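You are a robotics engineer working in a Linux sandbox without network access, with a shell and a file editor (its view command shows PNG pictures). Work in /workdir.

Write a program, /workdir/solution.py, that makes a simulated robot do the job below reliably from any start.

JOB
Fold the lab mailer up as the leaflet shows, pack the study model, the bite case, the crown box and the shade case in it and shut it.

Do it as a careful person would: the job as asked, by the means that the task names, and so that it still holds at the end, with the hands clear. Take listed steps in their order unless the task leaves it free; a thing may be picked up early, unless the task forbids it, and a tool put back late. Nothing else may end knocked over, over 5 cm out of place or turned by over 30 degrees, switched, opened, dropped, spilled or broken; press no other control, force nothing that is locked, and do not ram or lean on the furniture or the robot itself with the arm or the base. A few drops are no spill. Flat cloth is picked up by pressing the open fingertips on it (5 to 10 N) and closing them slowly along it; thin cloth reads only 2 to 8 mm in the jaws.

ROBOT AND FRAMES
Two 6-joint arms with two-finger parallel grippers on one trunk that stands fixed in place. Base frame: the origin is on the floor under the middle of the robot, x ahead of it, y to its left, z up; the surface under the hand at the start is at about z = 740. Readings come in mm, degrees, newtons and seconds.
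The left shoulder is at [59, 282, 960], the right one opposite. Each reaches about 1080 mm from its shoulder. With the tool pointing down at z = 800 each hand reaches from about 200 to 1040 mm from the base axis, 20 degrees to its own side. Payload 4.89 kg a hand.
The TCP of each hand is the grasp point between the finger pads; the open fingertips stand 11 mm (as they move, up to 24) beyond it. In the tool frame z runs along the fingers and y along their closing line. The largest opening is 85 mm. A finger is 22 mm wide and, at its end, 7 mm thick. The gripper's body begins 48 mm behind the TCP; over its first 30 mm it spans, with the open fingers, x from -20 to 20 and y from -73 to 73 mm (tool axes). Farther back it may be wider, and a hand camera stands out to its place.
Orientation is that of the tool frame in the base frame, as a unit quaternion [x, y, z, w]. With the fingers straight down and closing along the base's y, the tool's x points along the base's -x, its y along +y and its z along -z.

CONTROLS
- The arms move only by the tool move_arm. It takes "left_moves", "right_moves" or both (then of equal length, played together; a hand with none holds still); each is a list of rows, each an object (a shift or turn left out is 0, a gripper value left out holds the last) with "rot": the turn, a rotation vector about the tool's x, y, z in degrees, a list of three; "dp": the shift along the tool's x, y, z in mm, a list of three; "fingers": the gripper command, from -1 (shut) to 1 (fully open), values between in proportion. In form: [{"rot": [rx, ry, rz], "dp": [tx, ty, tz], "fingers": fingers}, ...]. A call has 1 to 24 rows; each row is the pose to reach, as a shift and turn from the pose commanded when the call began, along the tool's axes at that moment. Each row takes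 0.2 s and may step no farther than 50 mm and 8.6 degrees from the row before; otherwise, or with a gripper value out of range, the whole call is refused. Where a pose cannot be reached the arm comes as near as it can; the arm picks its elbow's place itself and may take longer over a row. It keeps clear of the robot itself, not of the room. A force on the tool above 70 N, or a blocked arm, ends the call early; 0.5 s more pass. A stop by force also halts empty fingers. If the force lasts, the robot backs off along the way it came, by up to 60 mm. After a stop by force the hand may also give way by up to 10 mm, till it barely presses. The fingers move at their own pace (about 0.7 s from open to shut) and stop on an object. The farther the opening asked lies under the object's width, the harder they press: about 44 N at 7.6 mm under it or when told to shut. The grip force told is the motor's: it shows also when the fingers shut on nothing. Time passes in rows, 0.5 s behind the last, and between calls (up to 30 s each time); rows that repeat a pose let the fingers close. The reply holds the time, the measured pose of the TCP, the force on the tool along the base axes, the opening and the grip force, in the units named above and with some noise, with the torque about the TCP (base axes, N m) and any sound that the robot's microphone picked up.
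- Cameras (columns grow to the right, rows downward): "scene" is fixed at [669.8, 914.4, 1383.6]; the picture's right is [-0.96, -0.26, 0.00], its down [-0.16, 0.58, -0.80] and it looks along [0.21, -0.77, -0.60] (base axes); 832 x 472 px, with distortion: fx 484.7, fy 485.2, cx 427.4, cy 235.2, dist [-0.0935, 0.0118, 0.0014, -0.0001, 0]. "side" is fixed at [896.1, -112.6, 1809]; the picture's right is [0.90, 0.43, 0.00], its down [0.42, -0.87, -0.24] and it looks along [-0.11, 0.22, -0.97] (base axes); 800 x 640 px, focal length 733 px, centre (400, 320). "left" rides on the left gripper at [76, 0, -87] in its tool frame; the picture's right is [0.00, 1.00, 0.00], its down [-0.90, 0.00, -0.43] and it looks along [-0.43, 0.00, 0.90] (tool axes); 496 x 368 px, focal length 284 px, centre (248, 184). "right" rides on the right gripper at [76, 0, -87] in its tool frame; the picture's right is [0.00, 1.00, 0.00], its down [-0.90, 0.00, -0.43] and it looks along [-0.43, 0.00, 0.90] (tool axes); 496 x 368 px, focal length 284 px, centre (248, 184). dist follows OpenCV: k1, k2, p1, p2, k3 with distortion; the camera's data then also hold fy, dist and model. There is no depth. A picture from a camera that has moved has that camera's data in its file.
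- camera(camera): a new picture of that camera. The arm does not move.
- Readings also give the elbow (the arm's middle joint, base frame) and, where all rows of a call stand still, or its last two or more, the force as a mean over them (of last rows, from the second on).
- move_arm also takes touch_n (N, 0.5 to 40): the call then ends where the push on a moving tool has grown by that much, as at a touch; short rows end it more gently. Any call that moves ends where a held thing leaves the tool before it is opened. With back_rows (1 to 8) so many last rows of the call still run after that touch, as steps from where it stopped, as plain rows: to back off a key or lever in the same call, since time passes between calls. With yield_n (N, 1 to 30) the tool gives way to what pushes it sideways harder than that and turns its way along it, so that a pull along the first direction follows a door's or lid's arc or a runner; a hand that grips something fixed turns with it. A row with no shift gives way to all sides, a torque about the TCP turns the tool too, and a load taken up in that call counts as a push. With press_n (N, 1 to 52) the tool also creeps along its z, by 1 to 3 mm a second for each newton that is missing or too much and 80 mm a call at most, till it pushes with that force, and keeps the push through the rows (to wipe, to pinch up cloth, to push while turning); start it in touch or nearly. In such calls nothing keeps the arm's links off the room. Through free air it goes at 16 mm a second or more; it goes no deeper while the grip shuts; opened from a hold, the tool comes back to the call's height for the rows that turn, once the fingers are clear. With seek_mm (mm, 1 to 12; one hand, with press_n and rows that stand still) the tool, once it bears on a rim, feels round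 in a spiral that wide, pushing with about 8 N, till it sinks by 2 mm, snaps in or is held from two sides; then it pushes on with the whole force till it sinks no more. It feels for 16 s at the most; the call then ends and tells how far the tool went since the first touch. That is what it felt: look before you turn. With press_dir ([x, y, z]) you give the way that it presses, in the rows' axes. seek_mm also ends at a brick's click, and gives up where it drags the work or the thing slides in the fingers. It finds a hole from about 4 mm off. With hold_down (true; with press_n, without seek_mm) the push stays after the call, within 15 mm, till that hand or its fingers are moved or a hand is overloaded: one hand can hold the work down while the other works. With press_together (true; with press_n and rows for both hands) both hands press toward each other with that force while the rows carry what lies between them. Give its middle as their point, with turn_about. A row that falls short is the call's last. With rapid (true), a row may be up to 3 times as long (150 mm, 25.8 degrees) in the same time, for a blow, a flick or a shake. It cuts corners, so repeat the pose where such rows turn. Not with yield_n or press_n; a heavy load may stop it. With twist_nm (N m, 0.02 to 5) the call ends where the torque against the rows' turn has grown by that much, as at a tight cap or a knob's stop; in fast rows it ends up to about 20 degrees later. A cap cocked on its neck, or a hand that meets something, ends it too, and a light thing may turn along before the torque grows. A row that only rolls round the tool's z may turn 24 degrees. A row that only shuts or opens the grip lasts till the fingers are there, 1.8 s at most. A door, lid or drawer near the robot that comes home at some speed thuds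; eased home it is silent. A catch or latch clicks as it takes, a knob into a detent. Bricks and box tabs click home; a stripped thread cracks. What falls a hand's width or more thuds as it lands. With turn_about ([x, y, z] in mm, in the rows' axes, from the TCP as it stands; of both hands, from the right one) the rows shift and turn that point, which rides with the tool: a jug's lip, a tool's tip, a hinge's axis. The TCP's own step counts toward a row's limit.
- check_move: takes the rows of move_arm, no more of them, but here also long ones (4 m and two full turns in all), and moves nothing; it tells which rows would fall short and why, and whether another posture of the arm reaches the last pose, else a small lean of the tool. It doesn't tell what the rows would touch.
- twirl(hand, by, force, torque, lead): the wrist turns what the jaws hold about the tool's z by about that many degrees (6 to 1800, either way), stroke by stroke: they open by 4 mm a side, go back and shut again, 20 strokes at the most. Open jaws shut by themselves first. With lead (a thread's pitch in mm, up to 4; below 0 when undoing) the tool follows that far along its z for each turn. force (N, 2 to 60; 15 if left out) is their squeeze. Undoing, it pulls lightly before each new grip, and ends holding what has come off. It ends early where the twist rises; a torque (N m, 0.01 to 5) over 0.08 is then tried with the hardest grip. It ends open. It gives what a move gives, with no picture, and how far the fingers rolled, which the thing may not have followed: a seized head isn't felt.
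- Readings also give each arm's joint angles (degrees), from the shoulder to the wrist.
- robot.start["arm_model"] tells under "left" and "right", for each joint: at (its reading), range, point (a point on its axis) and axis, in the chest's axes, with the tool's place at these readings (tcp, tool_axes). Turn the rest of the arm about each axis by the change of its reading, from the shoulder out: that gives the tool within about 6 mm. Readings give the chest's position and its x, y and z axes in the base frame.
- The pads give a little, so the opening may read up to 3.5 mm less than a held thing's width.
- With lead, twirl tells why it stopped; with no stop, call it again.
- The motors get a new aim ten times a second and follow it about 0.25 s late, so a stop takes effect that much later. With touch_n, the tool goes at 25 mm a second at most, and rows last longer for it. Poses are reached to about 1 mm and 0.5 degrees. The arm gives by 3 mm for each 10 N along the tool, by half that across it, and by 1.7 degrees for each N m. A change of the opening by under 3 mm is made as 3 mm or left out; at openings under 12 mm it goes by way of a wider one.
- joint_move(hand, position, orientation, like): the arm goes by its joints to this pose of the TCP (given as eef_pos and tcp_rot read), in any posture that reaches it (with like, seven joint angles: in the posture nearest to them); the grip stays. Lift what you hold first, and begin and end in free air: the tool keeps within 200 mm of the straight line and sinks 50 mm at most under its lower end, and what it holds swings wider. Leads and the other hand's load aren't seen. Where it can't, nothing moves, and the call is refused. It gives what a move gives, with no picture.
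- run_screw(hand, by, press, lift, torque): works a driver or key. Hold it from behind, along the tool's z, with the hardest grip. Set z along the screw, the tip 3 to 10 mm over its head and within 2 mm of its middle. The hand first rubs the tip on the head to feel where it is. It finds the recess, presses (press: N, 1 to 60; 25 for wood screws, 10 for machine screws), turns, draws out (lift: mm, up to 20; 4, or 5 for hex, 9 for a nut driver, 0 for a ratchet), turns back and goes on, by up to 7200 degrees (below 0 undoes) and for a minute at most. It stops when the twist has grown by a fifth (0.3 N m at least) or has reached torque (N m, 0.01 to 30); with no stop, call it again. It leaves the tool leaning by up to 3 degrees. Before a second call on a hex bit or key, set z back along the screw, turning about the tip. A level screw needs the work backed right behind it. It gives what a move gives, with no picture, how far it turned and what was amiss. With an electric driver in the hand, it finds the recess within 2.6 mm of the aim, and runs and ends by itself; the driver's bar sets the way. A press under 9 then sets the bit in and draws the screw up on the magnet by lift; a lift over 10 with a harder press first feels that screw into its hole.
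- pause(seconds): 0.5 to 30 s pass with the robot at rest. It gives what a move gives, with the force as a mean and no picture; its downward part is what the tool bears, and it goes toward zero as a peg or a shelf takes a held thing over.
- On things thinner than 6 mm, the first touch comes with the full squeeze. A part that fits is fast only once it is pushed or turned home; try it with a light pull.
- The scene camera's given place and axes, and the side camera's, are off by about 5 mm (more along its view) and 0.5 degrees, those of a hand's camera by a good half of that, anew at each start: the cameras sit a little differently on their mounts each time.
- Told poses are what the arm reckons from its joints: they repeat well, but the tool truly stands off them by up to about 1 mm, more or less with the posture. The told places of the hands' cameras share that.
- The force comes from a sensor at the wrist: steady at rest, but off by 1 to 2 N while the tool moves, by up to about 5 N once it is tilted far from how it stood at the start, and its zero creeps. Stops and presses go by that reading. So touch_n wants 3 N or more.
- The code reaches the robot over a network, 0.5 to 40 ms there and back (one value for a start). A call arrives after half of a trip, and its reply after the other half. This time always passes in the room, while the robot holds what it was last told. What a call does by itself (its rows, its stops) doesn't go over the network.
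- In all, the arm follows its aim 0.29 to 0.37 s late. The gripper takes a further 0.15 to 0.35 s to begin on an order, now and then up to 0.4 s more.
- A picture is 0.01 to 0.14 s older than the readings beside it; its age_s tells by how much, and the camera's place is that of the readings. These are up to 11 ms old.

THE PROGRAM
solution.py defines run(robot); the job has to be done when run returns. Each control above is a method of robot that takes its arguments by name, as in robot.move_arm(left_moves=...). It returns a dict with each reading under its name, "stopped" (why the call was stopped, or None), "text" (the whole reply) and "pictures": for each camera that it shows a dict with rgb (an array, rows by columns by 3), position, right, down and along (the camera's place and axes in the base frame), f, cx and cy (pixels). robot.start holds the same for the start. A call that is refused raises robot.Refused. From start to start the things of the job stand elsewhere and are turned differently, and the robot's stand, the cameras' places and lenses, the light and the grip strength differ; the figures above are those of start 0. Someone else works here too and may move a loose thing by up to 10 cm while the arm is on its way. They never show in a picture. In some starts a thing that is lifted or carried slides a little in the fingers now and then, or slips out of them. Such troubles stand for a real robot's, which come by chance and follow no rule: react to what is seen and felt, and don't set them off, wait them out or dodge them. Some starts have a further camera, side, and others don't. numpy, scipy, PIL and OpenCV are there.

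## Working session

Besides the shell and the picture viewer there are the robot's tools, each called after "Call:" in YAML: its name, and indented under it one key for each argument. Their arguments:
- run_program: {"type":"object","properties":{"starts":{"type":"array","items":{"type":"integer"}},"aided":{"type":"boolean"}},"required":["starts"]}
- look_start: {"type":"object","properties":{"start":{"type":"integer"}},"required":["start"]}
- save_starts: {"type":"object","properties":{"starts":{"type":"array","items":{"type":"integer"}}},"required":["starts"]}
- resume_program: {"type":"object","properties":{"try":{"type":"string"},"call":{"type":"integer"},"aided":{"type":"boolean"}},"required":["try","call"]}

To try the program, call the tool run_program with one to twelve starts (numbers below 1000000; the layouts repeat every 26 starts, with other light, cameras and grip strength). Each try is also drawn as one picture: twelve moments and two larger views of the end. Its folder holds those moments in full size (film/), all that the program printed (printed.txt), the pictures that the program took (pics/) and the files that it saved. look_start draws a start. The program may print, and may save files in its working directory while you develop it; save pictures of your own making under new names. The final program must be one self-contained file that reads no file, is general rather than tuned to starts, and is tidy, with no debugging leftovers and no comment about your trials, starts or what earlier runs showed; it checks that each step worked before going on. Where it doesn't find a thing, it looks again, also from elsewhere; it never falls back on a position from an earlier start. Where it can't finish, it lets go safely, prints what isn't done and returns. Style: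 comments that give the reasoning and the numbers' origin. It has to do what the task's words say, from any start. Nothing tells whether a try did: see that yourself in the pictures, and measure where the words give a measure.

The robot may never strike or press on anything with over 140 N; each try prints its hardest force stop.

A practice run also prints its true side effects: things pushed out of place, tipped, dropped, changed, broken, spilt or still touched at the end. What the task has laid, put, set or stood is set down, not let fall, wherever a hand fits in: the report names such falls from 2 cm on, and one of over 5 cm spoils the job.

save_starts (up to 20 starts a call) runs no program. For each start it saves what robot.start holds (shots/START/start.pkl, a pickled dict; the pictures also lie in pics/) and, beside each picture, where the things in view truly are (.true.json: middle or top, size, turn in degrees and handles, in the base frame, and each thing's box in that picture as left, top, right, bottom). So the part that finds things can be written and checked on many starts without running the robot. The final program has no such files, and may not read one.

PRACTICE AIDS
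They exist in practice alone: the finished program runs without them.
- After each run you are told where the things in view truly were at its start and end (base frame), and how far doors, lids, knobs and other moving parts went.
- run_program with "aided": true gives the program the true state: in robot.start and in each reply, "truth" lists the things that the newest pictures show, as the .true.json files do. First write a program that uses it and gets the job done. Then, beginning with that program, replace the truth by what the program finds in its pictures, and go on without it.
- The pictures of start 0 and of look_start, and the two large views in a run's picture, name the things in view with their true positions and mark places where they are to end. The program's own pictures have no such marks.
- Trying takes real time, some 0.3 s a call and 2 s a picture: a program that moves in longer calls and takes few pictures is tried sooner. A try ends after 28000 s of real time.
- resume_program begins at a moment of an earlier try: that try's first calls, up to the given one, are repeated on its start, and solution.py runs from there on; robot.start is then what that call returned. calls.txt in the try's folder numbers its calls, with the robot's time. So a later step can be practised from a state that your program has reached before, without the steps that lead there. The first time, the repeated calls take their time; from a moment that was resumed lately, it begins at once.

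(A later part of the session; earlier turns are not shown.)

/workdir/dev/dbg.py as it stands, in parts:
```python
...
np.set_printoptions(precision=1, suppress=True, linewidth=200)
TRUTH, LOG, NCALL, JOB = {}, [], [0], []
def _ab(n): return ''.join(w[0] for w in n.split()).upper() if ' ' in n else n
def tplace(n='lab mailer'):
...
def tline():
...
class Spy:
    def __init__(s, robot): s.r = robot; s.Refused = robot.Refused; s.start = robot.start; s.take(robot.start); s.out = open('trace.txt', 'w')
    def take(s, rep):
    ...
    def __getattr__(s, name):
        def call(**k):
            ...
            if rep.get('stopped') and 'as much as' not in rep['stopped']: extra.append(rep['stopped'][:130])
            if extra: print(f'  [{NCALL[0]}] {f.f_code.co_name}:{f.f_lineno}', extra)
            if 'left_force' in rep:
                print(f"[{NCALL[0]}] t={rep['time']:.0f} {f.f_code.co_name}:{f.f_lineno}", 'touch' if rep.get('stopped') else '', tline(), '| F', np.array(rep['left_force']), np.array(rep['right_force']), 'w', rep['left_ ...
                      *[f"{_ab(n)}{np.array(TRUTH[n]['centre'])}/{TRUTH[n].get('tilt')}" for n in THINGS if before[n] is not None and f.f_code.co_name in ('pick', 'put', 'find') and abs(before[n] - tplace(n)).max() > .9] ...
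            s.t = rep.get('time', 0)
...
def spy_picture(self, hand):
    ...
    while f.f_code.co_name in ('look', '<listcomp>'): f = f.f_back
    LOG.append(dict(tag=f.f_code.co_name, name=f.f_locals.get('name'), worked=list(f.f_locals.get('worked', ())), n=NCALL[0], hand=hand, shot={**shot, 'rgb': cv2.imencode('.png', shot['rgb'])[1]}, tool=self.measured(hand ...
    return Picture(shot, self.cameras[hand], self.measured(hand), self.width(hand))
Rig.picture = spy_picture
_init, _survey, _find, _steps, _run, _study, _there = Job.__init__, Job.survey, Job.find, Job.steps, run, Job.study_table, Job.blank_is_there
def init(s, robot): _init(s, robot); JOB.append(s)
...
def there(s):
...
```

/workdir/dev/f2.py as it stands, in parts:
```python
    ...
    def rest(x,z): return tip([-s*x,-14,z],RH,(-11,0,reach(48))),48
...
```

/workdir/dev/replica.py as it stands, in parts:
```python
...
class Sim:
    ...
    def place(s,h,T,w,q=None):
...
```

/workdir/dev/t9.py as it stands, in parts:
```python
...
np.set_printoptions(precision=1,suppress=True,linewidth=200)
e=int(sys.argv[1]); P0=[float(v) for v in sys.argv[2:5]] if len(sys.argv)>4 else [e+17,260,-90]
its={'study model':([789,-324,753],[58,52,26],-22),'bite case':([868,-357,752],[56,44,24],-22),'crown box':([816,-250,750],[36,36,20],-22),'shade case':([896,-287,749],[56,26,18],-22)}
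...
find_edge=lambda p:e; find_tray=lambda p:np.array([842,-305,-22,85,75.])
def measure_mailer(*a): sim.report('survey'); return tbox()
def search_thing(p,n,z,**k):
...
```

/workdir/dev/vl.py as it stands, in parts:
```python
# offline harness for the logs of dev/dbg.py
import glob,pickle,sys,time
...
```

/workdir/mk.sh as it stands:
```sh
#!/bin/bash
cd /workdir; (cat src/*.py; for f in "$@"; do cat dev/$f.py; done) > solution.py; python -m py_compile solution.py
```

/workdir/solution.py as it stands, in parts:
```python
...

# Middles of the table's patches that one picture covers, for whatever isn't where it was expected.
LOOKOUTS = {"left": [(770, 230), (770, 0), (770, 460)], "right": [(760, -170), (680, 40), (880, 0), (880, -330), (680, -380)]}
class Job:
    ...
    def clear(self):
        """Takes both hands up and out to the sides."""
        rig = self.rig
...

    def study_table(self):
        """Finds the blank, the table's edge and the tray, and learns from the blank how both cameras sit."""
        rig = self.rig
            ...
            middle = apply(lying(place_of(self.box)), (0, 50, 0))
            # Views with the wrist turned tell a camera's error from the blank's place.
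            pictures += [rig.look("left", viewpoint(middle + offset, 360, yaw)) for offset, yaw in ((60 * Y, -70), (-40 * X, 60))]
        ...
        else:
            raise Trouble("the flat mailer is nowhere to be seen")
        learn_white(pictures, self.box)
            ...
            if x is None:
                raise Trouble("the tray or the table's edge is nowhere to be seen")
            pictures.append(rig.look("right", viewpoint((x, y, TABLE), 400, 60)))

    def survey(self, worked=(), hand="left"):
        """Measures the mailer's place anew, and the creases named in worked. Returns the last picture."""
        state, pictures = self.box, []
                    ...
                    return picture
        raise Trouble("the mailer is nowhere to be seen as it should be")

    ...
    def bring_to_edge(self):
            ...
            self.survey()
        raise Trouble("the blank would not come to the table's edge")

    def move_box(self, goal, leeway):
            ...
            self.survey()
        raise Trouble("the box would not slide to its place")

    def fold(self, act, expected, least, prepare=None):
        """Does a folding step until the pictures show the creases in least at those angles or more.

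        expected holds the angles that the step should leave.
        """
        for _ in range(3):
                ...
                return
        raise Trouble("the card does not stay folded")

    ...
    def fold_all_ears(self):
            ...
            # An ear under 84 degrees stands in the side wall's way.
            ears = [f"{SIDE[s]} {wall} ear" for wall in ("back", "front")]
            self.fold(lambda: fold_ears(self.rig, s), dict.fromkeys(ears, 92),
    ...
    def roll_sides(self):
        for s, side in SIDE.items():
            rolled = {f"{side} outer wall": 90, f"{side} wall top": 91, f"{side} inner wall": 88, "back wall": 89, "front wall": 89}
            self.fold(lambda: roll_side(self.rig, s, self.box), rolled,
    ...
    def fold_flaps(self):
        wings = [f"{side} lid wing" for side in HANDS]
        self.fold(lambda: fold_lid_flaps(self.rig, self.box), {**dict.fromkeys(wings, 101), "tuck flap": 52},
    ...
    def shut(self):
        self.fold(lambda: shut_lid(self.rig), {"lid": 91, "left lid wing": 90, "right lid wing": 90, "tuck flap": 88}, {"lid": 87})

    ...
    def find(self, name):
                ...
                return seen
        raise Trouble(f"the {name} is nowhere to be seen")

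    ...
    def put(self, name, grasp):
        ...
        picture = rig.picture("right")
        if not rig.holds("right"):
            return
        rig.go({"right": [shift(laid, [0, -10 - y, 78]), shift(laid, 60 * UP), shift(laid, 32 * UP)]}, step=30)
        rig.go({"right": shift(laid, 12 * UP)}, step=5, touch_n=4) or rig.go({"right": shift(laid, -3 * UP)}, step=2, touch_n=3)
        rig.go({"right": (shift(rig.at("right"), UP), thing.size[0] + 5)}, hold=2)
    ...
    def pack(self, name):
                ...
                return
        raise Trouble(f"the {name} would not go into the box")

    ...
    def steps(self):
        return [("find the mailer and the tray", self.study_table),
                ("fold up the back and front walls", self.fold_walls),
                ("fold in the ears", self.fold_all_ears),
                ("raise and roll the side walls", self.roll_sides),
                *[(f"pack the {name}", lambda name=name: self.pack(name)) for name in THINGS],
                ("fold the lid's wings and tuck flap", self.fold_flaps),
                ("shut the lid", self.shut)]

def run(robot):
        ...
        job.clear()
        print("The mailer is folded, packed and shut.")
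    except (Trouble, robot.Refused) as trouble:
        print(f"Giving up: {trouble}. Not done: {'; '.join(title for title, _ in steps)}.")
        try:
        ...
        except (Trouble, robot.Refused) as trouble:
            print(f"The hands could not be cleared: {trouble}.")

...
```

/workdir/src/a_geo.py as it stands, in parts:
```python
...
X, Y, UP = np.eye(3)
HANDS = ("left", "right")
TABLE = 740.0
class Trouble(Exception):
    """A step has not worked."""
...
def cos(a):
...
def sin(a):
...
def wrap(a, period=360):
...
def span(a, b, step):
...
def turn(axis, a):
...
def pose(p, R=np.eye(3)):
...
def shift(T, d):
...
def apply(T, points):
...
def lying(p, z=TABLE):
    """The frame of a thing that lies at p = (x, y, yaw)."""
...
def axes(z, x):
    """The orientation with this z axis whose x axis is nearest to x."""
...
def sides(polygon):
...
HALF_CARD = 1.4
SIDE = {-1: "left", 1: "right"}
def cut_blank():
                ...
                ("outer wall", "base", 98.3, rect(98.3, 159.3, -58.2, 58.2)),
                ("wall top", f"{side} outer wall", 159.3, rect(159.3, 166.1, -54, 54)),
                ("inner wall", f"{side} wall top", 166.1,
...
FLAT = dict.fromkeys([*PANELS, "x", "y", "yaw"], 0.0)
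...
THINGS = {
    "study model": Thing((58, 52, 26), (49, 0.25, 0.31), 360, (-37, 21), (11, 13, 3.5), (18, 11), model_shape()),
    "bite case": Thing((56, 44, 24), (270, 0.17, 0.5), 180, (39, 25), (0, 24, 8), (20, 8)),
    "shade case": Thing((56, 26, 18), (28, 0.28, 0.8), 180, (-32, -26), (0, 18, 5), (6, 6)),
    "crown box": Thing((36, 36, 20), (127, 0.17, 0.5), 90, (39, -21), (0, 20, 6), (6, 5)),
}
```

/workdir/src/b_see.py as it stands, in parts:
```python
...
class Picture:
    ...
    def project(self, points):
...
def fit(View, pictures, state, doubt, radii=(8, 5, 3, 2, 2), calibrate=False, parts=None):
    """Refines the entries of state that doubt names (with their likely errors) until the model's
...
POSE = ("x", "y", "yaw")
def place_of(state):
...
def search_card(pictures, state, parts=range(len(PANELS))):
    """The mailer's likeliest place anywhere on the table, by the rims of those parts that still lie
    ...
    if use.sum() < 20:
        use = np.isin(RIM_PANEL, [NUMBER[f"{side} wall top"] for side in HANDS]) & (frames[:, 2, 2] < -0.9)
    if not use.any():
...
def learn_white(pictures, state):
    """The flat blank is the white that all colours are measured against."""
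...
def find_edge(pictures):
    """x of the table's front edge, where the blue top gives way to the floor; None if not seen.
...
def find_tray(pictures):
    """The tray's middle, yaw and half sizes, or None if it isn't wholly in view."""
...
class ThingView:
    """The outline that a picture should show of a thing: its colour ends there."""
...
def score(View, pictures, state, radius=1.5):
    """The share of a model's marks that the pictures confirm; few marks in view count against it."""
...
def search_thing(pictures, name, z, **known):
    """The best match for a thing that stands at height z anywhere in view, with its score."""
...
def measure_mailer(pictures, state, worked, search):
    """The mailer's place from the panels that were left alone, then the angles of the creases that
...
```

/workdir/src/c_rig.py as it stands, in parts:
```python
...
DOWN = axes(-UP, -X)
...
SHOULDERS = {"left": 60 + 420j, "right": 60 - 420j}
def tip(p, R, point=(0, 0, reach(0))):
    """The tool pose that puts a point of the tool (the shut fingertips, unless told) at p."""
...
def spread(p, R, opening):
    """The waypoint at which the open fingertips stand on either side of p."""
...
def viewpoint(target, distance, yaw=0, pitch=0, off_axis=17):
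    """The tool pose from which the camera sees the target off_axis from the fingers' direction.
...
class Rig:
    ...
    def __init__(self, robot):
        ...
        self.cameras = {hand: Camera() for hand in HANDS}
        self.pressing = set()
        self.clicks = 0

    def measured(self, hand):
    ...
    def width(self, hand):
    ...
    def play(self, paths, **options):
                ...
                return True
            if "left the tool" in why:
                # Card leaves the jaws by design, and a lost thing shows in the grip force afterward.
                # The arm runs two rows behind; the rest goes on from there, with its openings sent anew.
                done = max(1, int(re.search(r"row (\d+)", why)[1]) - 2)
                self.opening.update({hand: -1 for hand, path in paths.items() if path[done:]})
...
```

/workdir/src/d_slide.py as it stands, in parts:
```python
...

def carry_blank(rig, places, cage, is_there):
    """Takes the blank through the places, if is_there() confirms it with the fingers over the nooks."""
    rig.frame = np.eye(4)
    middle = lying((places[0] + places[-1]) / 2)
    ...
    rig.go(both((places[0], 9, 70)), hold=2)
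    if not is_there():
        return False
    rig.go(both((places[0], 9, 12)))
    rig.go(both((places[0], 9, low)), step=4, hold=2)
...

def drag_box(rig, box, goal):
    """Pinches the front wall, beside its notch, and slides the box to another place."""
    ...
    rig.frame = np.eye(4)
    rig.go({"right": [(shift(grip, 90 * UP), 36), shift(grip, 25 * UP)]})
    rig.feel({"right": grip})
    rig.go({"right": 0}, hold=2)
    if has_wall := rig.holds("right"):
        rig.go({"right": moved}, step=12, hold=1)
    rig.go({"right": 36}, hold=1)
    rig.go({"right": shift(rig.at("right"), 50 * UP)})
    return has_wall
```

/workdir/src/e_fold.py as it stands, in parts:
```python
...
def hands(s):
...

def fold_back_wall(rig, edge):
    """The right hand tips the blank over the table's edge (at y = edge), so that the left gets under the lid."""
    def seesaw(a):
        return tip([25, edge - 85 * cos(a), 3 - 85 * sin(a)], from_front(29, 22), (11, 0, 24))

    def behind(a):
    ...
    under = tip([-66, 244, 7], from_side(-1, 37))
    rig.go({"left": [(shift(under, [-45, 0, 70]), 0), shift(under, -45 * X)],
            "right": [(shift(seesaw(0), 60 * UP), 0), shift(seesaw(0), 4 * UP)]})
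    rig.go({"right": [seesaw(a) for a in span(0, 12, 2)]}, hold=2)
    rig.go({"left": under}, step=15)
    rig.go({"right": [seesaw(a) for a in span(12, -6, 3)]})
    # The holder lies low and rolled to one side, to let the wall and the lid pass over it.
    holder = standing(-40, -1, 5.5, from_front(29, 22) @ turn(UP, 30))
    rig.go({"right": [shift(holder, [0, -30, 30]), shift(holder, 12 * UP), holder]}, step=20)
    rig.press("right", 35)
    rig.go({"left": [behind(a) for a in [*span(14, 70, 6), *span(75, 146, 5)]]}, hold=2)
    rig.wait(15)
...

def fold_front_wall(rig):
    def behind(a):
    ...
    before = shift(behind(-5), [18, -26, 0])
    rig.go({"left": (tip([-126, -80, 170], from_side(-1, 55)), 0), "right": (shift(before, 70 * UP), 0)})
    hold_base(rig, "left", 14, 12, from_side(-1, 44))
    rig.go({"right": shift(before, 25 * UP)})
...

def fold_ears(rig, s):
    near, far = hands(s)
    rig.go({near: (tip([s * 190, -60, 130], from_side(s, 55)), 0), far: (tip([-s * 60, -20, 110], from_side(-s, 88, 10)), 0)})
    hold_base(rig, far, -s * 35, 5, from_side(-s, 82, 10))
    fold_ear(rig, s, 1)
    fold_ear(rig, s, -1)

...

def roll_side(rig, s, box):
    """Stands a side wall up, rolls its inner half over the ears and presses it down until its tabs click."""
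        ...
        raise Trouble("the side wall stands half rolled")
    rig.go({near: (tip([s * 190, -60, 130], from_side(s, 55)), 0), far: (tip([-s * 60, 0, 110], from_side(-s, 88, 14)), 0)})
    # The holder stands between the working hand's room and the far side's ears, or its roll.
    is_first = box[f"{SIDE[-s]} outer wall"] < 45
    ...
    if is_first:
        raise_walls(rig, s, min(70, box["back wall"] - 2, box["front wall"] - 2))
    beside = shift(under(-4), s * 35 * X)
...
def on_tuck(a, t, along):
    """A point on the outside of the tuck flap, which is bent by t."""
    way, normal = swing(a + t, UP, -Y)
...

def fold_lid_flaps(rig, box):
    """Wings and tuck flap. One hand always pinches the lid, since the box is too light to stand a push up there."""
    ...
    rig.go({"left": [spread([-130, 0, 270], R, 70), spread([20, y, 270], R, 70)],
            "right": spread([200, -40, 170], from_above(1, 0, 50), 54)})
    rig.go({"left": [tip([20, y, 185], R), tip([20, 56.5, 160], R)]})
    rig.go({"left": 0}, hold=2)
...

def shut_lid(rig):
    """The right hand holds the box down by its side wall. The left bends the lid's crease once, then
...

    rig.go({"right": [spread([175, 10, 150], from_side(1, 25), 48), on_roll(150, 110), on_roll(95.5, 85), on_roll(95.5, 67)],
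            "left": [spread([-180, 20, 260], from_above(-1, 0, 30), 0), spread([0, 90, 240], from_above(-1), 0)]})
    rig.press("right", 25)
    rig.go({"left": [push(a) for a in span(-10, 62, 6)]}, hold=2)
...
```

```bash
cd /workdir && python - <<'EOF'
def sub(p,*pairs):
    s=open(p).read()
    for a,b in pairs:
        assert s.count(a)==1,(p,a,s.count(a))
        s=s.replace(a,b)
    open(p,'w').write(s)
sub('src/c_rig.py',
('''        self.pressing = set()
''','''        self.pressing = set()
        self.carrying = False
'''),
('''            if "left the tool" in why:
                # Card leaves the jaws by design, and a lost thing shows in the grip force afterward.
                # The arm runs two rows behind; the rest goes on from there, with its openings sent anew.
''','''            if "left the tool" in why and not self.carrying:
                # Card leaves the jaws by design. The arm runs two rows behind; the rest of the path
                # goes on from there, with its openings sent anew.
'''))
sub('src/d_slide.py',
('''def carry_blank(rig, places, cage, is_there):
    """Takes the blank through the places, if is_there() confirms it with the fingers over the nooks."""
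''','''def carry_blank(rig, confirm, places, cage):
    """Takes the blank through the places. Here and below, confirm() is a last look before the first touch."""
'''),
('''    if not is_there():
        return False
''','''    confirm()
'''),
('''step=20)
    return True
''','''step=20)
'''),
('def drag_box(rig, box, goal):','def drag_box(rig, confirm, box, goal):'),
('''    rig.go({"right": [(shift(grip, 90 * UP), 36), shift(grip, 25 * UP)]})
''','''    rig.go({"right": (shift(grip, 90 * UP), 36)}, hold=2)
    confirm()
    rig.go({"right": shift(grip, 25 * UP)})
'''),
('''    if has_wall := rig.holds("right"):
        rig.go({"right": moved}, step=12, hold=1)
''','''    if not rig.holds("right"):
        raise Trouble("the front wall is not between the fingers")
    rig.go({"right": moved}, step=12, hold=1)
'''),
('''    return has_wall
''',''))
sub('src/e_fold.py',
('def fold_back_wall(rig, edge):','def fold_back_wall(rig, confirm, edge):'),
('''        return tip([25, edge - 85 * cos(a), 3 - 85 * sin(a)], from_front(29, 22), (11, 0, 24))
''','''        lever = 102 + edge
        return tip([25, edge - lever * cos(a), 3 - lever * sin(a)], from_front(29, 22), (11, 0, 24))
'''),
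('''    rig.go({"left": [(shift(under, [-45, 0, 70]), 0), shift(under, -45 * X)],
            "right": [(shift(seesaw(0), 60 * UP), 0), shift(seesaw(0), 4 * UP)]})
    rig.go({"right": [seesaw(a) for a in span(0, 12, 2)]}, hold=2)
''','''    rig.go({"left": (shift(under, [-45, 0, 70]), 0), "right": (shift(seesaw(0), 60 * UP), 0)}, hold=2)
    confirm()
    rig.go({"left": shift(under, -45 * X), "right": shift(seesaw(0), 4 * UP)})
    rig.go({"right": [seesaw(a) for a in span(0, 13, 2)]}, hold=2)
'''),
('span(12, -6, 3)','span(13, -7, 3)'),
('''    # The holder lies low and rolled to one side, to let the wall and the lid pass over it.
''','''    # The holder lies low and rolled to one side, to let the wall and the lid pass over it. It bears
    # 28 mm inside the table's edge, which gives it more than twice the crease's moment.
'''),
('def fold_front_wall(rig):','def fold_front_wall(rig, confirm):'),
('''"right": (shift(before, 70 * UP), 0)})
''','''"right": (shift(before, 70 * UP), 0)}, hold=2)
    confirm()
'''),
('''def fold_ears(rig, s):
    near, far = hands(s)
    rig.go({near: (tip([s * 190, -60, 130], from_side(s, 55)), 0), far: (tip([-s * 60, -20, 110], from_side(-s, 88, 10)), 0)})
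''','''def fold_ears(rig, confirm, s):
    near, far = hands(s)
    rig.go({near: (tip([s * 190, -60, 130], from_side(s, 55)), 0),
            far: (tip([-s * 60, -20, 110], from_side(-s, 88, 10)), 0)}, hold=2)
    confirm()
'''),
('def roll_side(rig, s, box):','def roll_side(rig, confirm, s, box):'),
('''    rig.go({near: (tip([s * 190, -60, 130], from_side(s, 55)), 0), far: (tip([-s * 60, 0, 110], from_side(-s, 88, 14)), 0)})
''','''    rig.go({near: (tip([s * 190, -60, 130], from_side(s, 55)), 0),
            far: (tip([-s * 60, 0, 110], from_side(-s, 88, 14)), 0)}, hold=2)
    confirm()
'''),
('def fold_lid_flaps(rig, box):','def fold_lid_flaps(rig, confirm, box):'),
('''            "right": spread([200, -40, 170], from_above(1, 0, 50), 54)})
''','''            "right": spread([200, -40, 170], from_above(1, 0, 50), 54)}, hold=2)
    confirm()
'''),
('def shut_lid(rig):','def shut_lid(rig, confirm):'),
('''    rig.go({"right": [spread([175, 10, 150], from_side(1, 25), 48), on_roll(150, 110), on_roll(95.5, 85), on_roll(95.5, 67)],
            "left": [spread([-180, 20, 260], from_above(-1, 0, 30), 0), spread([0, 90, 240], from_above(-1), 0)]})
''','''    rig.go({"right": spread([175, 10, 150], from_side(1, 25), 48),
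            "left": spread([-180, 20, 260], from_above(-1, 0, 30), 0)}, hold=2)
    confirm()
    rig.go({"right": [on_roll(150, 110), on_roll(95.5, 85), on_roll(95.5, 67)],
            "left": spread([0, 90, 240], from_above(-1), 0)})
'''))
EOF
cat > src/f_grip.py <<'EOF'


# ------------------------------------------------------------------- packing

FLOOR = 2 * HALF_CARD


def grasp_for(thing, seen):
    """The thing's frame, turned so that its front faces the right shoulder, and the tool's pose in it."""
    home = np.degrees(np.angle(SHOULDERS["right"] - complex(seen["x"], seen["y"])))
    spin = max(range(0, 360, min(thing.period, 180)), key=lambda a: cos(seen["yaw"] + a - 90 - home))
    z = thing.tip + 11 * sin(thing.lean)
    y = thing.grip_y * cos(spin) + (thing.face_top - z) / 2 * np.tan(np.radians(thing.lean))
    grasp, _ = spread((0, y, z), turn(X, thing.lean) @ axes(-UP, -Y), thing.size[0])
    return lying(place_of(seen) + (0, 0, spin), seen["z"]), grasp


def pick(rig, seen):
    """Grips a thing by its ends where it was seen. Returns the picture of it in the fingers."""
    thing = THINGS[seen["name"]]
    rig.frame, grasp = grasp_for(thing, seen)
    rig.go({"right": [shift(grasp, 110 * UP), (shift(grasp, 45 * UP), thing.size[0] + 14)]}, hold=2)
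    quality, now = search_thing([rig.picture("right")], seen["name"], seen["z"])
    if quality < 0.4 or np.hypot(now["x"] - seen["x"], now["y"] - seen["y"]) > 5:
        raise Trouble(f"the {seen['name']} is no longer where it was")
    rig.go({"right": shift(grasp, 30 * UP)})
    rig.feel({"right": grasp})
    # 5 mm under the width makes 17 N: firm, yet no strain for a thin plastic case.
    rig.go({"right": thing.size[0] - 5}, hold=2)
    if not rig.holds("right") or abs(rig.width("right") - thing.size[0]) > 4:
        raise Trouble(f"the {seen['name']} is not squarely between the fingers")
    return rig.picture("right")


def has_slid(gripped, now, seen):
    """Whether a thing's top has moved by over 5 mm (12 pixels) between two pictures of it in the fingers."""
    shape = THINGS[seen["name"]].shape
    top = apply(ThingView.frame(seen), shape[shape[:, 2] > 10] * (0.7, 0.7, 1))
    x, y, w, h = cv2.boundingRect(gripped.project(top).astype("f4"))
    match = cv2.matchTemplate(now.raw[y - 30:y + h + 30, x - 6:x + w + 6], gripped.raw[y:y + h, x:x + w], cv2.TM_CCOEFF_NORMED)
    return match.max() < 0.4 or abs(match.max(1).argmax() - 30) > 12


def set_down(rig, T):
    """Lowers the held thing until it stands, with the tool at about T, and draws the fingers off it."""
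    rig.go({"right": shift(T, 32 * UP)}, step=30)
    if not rig.go({"right": shift(T, 12 * UP)}, step=5, touch_n=4):
        rig.go({"right": shift(T, -3 * UP)}, step=2, touch_n=3)
    rig.carrying = False
    rig.go({"right": (shift(rig.at("right"), UP), rig.width("right") + 5)}, hold=2)
    out = rig.at("right") @ pose(-35 * UP)
    rig.go({"right": out}, step=10)
    rig.go({"right": shift(out, [0, -10, 60])})


def carry_thing(rig, seen, box):
    """Takes a thing to its spot in the box; if anything is amiss on the way, back to where it stood."""
    thing = THINGS[seen["name"]]
    source, grasp = grasp_for(thing, seen)
    x, y = thing.spot
    # The thing tilts about its inner bottom edge, so that this edge lands first and it settles by a few mm.
    pivot, tilt = -np.sign(x) * thing.size[0] / 2 * X, turn(Y, -np.sign(x) * thing.tilt)
    laid = pose((x, y, FLOOR) + pivot - tilt @ pivot, tilt) @ grasp
    # It travels low, so that a slip is no long fall, and rises over the side wall (64 mm) only at the box.
    way_in = [shift(grasp, offset) for offset in ([190, -30, 48], [175, -30, 81], [0, -15, 81])]
    gripped = pick(rig, seen)
    rig.carrying = True
    try:
        rig.go({"right": shift(grasp, 40 * UP)}, step=15)
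        rig.frame = lying(place_of(box))
        rig.go({"right": way_in}, step=30, hold=2)
        picture = rig.picture("right")
        if not rig.holds("right"):
            raise Trouble(f"the {seen['name']} has slipped out of the fingers")
        if has_slid(gripped, picture, seen) or score(CardView, [picture], box, 5) < 0.4:
            rig.go({"right": way_in[::-1]}, step=30)
            rig.frame = source
            rig.go({"right": shift(grasp, 40 * UP)}, step=30)
            set_down(rig, grasp)
            raise Trouble(f"the {seen['name']} has slid in the fingers, or the box has been moved")
        rig.go({"right": [shift(laid, [0, -10 - y, 78]), shift(laid, 60 * UP)]}, step=30)
        set_down(rig, laid)
    finally:
        rig.carrying = False
EOF
cat > src/g_job.py <<'EOF'


# ------------------------------------------------------------------- the job

# Middles of the table's patches that one picture covers, for whatever isn't where it was expected.
LOOKOUTS = {"left": [(770, 230), (770, 0), (770, 460)],
            "right": [(760, -170), (680, 40), (880, 0), (880, -330), (680, -380)]}


class Job:
    def __init__(self, robot):
        self.rig = Rig(robot)
        self.box = dict(FLAT, x=690, y=150)
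        self.edge = self.tray = None
        self.doubted = False

    # ---- looking

    def clear(self):
        """Takes both hands up and out to the sides."""
        rig = self.rig
        rig.frame = lying((np.clip(self.box["x"], 580, 690), np.clip(self.box["y"], 100, 300), -90))
        low = {hand: shift(rig.at(hand), 70 * UP) for hand in HANDS if rig.at(hand)[2, 3] < 200}
        if low:
            rig.go(low)
        rig.go({SIDE[s]: tip([s * 230, -90, 230], from_side(s, 80)) for s in SIDE})

    def study_table(self):
        """Finds the blank, the table's edge and the tray, and learns from the blank how both cameras sit."""
        rig = self.rig
        for lookout in LOOKOUTS["left"]:
            rig.go({"right": viewpoint((*LOOKOUTS["right"][0], TABLE), 400)})
            pictures = [rig.look("left", viewpoint((*lookout, TABLE), 440)), rig.picture("right")]
            self.box = search_card(pictures, FLAT)
            middle = apply(lying(place_of(self.box)), (0, 50, 0))
            # Views with the wrist turned tell a camera's error from the blank's place.
            for offset, yaw in ((60 * Y, -70), (-40 * X, 60)):
                pictures.append(rig.look("left", viewpoint(middle + offset, 360, yaw)))
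            rig.go({"left": pose((600, 400, 960), DOWN)})
            for x, y, yaw in ((780, 60, 90), (740, 40, -30)):
                pictures.append(rig.look("right", viewpoint((x, y, TABLE), 360, yaw)))
            self.box = fit(CardView, pictures, self.box, dict(x=30, y=30, yaw=10), (12, 10, 8, 5, 3, 2, 2), calibrate=True)
            if min(score(CardView, [picture], self.box) for picture in pictures[2:]) > 0.6:
                break
            for camera in rig.cameras.values():
                camera.error[:] = 0
        else:
            raise Trouble("the flat mailer is nowhere to be seen")
        learn_white(pictures, self.box)
        for x, y in LOOKOUTS["right"]:
            self.edge, self.tray = find_edge(pictures), find_tray(pictures)
            if self.edge is not None and self.tray is not None:
                return
            pictures.append(rig.look("right", viewpoint((x, y, TABLE), 400, 60)))
        raise Trouble("the tray or the table's edge is nowhere to be seen")

    def survey(self, worked=(), hand="left"):
        """Measures the mailer's place anew, and the creases named in worked. Returns the last picture."""
        state, pictures = self.box, []
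        middle = apply(lying(place_of(state)), (0, 50 * (state["back wall"] < 20), 30))
        self.clear()
        for offset, distance, yaw, pitch in ((0, 380, 0, -8), (0, 390, 75 if hand == "right" else -75, 22),
                                             (60, 470, 0, 0), (-60, 470, 0, 0)):
            picture = self.rig.look(hand, viewpoint(middle + offset * Y, distance, yaw, pitch))
            pictures.append(picture)
            # All pictures together measure best; the last alone, if the mailer has been moved meanwhile.
            for these, search in ((pictures, False), (pictures, True), ([picture], True)):
                found = measure_mailer(these, state, worked, search)
                if score(CardView, these, found) > 0.67:
                    self.box = found
                    return picture
        raise Trouble("the mailer is nowhere to be seen as it should be")

    def confirm(self):
        """Makes sure that the hovering hands still see the mailer where it was measured.

        After an alarm it has just been surveyed again, which outweighs these poorer views.
        """
        pictures = [self.rig.picture(hand) for hand in HANDS]
        self.doubted = not self.doubted and score(CardView, pictures, self.box, 4) < 0.5
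        if self.doubted:
            raise Trouble("the mailer is no longer where it was")

    def attempt(self, act, *args):
        """Runs a step in the box frame, from the hands' rest. Tells whether it went through."""
        self.clear()
        self.rig.frame = lying(place_of(self.box))
        try:
            act(self.rig, *args)
            return True
        except Trouble as trouble:
            print(f"Looking again: {trouble}.")
            self.let_go()
            return False

    # ---- folding

    def bring_to_edge(self):
        """Lays the blank before the left arm with its front wall and 20 mm of its base over the edge."""
        goal, legs = np.array([self.edge + 35, 260, -90]), []
        for _ in range(9):
            off = place_of(self.box) - goal
            off[2] = wrap(off[2])
            if (abs(off) < (4, 12, 2)).all():
                return
            if 155 * abs(sin(off[2])) - 2 < off[0] < 50 and (abs(off[1:]) < (25, 8)).all():
                places, cage = [goal + off, goal], PUSHER
            else:
                if not legs or (abs(legs[0][0][0] - goal - off) > (15, 15, 6)).any():
                    legs = plan_route(goal + off, goal + (24, 0, 0), self.edge, self.tray)
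                places, cage = legs.pop(0)
            if self.attempt(carry_blank, self.confirm, [goal + off, *places[1:]], cage):
                self.box.update(zip(POSE, places[-1]))
            self.survey()
        raise Trouble("the blank would not come to the table's edge")

    def move_box(self, depth, y, leeway):
        """Slides the half-made box to y, with its middle depth inside the table's edge, unless it is there."""
        goal = np.array([self.edge + depth, y, -90])
        for _ in range(4):
            if (abs(wrap(place_of(self.box) - goal, np.array([1e4, 1e4, 360]))) < leeway).all():
                return
            if self.attempt(drag_box, self.confirm, self.box, goal):
                self.box.update(zip(POSE, goal))
            self.survey()
        raise Trouble("the box would not slide to its place")

    def fold(self, prepare, act, expected, least):
        """Does a folding step until the pictures show the creases in least at those angles or more.

        prepare puts the mailer where the step needs it; expected holds the angles that it should leave.
        """
        for _ in range(4):
            prepare()
            if self.attempt(act):
                self.box.update(expected)
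                self.survey(least)
            else:
                self.survey(() if self.doubted else {**least, **expected})
            if all(self.box[name] >= angle for name, angle in least.items()):
                return
        raise Trouble("the card does not stay folded")

    def flat_at_edge(self):
        if self.box["back wall"] < 20:
            self.bring_to_edge()

    def box_at_edge(self):
        """A finger gets under a side wall only if 40 mm of it hang over the table's edge."""
        self.move_box(17, 260, (6, 40, 3))

    def box_on_table(self):
        """Here both arms reach round the box, and it stands wholly on the table."""
        self.move_box(92, 175, (30, 30, 6))

    def fold_walls(self):
        self.fold(self.flat_at_edge, lambda rig: fold_back_wall(rig, self.confirm, self.edge - self.box["x"]),
                  {"back wall": 83}, {"back wall": 76})
        self.fold(self.flat_at_edge, lambda rig: fold_front_wall(rig, self.confirm),
                  {"front wall": 84}, {"back wall": 70, "front wall": 76})

    def fold_all_ears(self):
        for s in (1, -1):
            # An ear under 84 degrees stands in the side wall's way.
            ears = [f"{SIDE[s]} {wall} ear" for wall in ("back", "front")]
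            self.fold(self.box_at_edge, lambda rig: fold_ears(rig, self.confirm, s),
                      dict.fromkeys(ears, 92), {"back wall": 60, "front wall": 60, **dict.fromkeys(ears, 85)})

    def roll_sides(self):
        for s, side in SIDE.items():
            rolled = {f"{side} outer wall": 90, f"{side} wall top": 91, f"{side} inner wall": 88}
            self.fold(self.box_at_edge, lambda rig: roll_side(rig, self.confirm, s, self.box),
                      {**rolled, "back wall": 89, "front wall": 89},
                      {"back wall": 80, "front wall": 80, f"{side} outer wall": 85})

    def fold_flaps(self):
        wings = [f"{side} lid wing" for side in HANDS]
        self.fold(self.box_on_table, lambda rig: fold_lid_flaps(rig, self.confirm, self.box),
                  {**dict.fromkeys(wings, 101), "tuck flap": 52}, {**dict.fromkeys(wings, 88), "tuck flap": 35})

    def shut(self):
        self.fold(self.box_on_table, lambda rig: shut_lid(rig, self.confirm),
                  {"lid": 91, "left lid wing": 90, "right lid wing": 90, "tuck flap": 88}, {"lid": 87})

    # ---- packing

    def floor_under(self, seen):
        """The height of the box's floor, the tray's or the table, whichever a thing stands on."""
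        for frame, half, height in ((place_of(self.box), (90, 56), FLOOR), (self.tray, self.tray[3:], 6)):
            if (abs(apply(np.linalg.inv(lying(frame)), (seen["x"], seen["y"], 0))[:2]) < half).all():
                return TABLE + height
        return TABLE

    def near_box(self, seen):
        """Within 250 mm of the box's middle the hand can't come down without meeting a wall or the lid."""
        return np.hypot(seen["x"] - self.box["x"], seen["y"] - self.box["y"]) < 250

    def find(self, name, first):
        """Looks for a thing at the place first, over the tray, in the box and then all over the table."""
        self.clear()
        for x, y in [first, self.tray[:2], place_of(self.box)[:2], *LOOKOUTS["right"]]:
            picture = self.rig.look("right", viewpoint((x, y, TABLE + 30), 380, 0, -8))
            if (tray := find_tray([picture])) is not None:
                self.tray = tray
            quality, seen = search_thing([picture], name, TABLE + 4, box=self.box)
            if quality > 0.55 and not self.near_box(seen):
                # From straight above, the measure doesn't depend on the thing's height.
                outward = np.degrees(np.angle(complex(seen["x"], seen["y"]) - SHOULDERS["right"]))
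                picture = self.rig.look("right", viewpoint((seen["x"], seen["y"], TABLE), 236, outward - 90, -8, 8))
                quality, seen = search_thing([picture], name, self.floor_under(seen), box=self.box)
            if quality > 0.55:
                return seen
        raise Trouble(f"the {name} is nowhere to be seen")

    def pack(self, name):
        self.box_on_table()
        seen = self.find(name, self.tray[:2])
        for _ in range(6):
            if self.near_box(seen):
                self.move_box(92, min(330, seen["y"] + 270), (30, 10, 6))
                seen = self.find(name, place_of(seen)[:2])
            self.attempt(carry_thing, seen, self.box)
            self.survey(hand="right")
            seen = self.find(name, place_of(self.box)[:2])
            if self.floor_under(seen) == TABLE + FLOOR:
                return
        raise Trouble(f"the {name} would not go into the box")

    # ---- the whole

    def let_go(self):
        """Opens jaws that pinch something, and draws the low hands back along their fingers."""
        rig = self.rig
        rig.frame = np.eye(4)
        for hand in HANDS:
            if rig.holds(hand):
                rig.go({hand: min(85, rig.width(hand) + (10 if rig.width(hand) > 30 else 50))}, hold=1)
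            if rig.at(hand)[2, 3] < TABLE + 200:
                rig.go({hand: rig.at(hand) @ pose(-30 * UP)}, step=10)

    def steps(self):
        return [("find the mailer and the tray", self.study_table),
                ("fold up the back and front walls", self.fold_walls),
                ("fold in the ears", self.fold_all_ears),
                ("raise and roll the side walls", self.roll_sides),
                *[(f"pack the {name}", lambda name=name: self.pack(name)) for name in THINGS],
                ("fold the lid's wings and tuck flap", self.fold_flaps),
                ("shut the lid", self.shut)]


def run(robot):
    job = Job(robot)
    steps = job.steps()
    try:
        while steps:
            steps[0][1]()
            steps.pop(0)
        job.clear()
        print("The mailer is folded, packed and shut.")
    except (Trouble, robot.Refused) as trouble:
        print(f"Giving up: {trouble}. Not done: {'; '.join(title for title, _ in steps)}.")
        try:
            job.let_go()
            job.clear()
        except (Trouble, robot.Refused) as trouble:
            print(f"The hands could not be cleared: {trouble}.")
EOF
```

```text
(no output)
```

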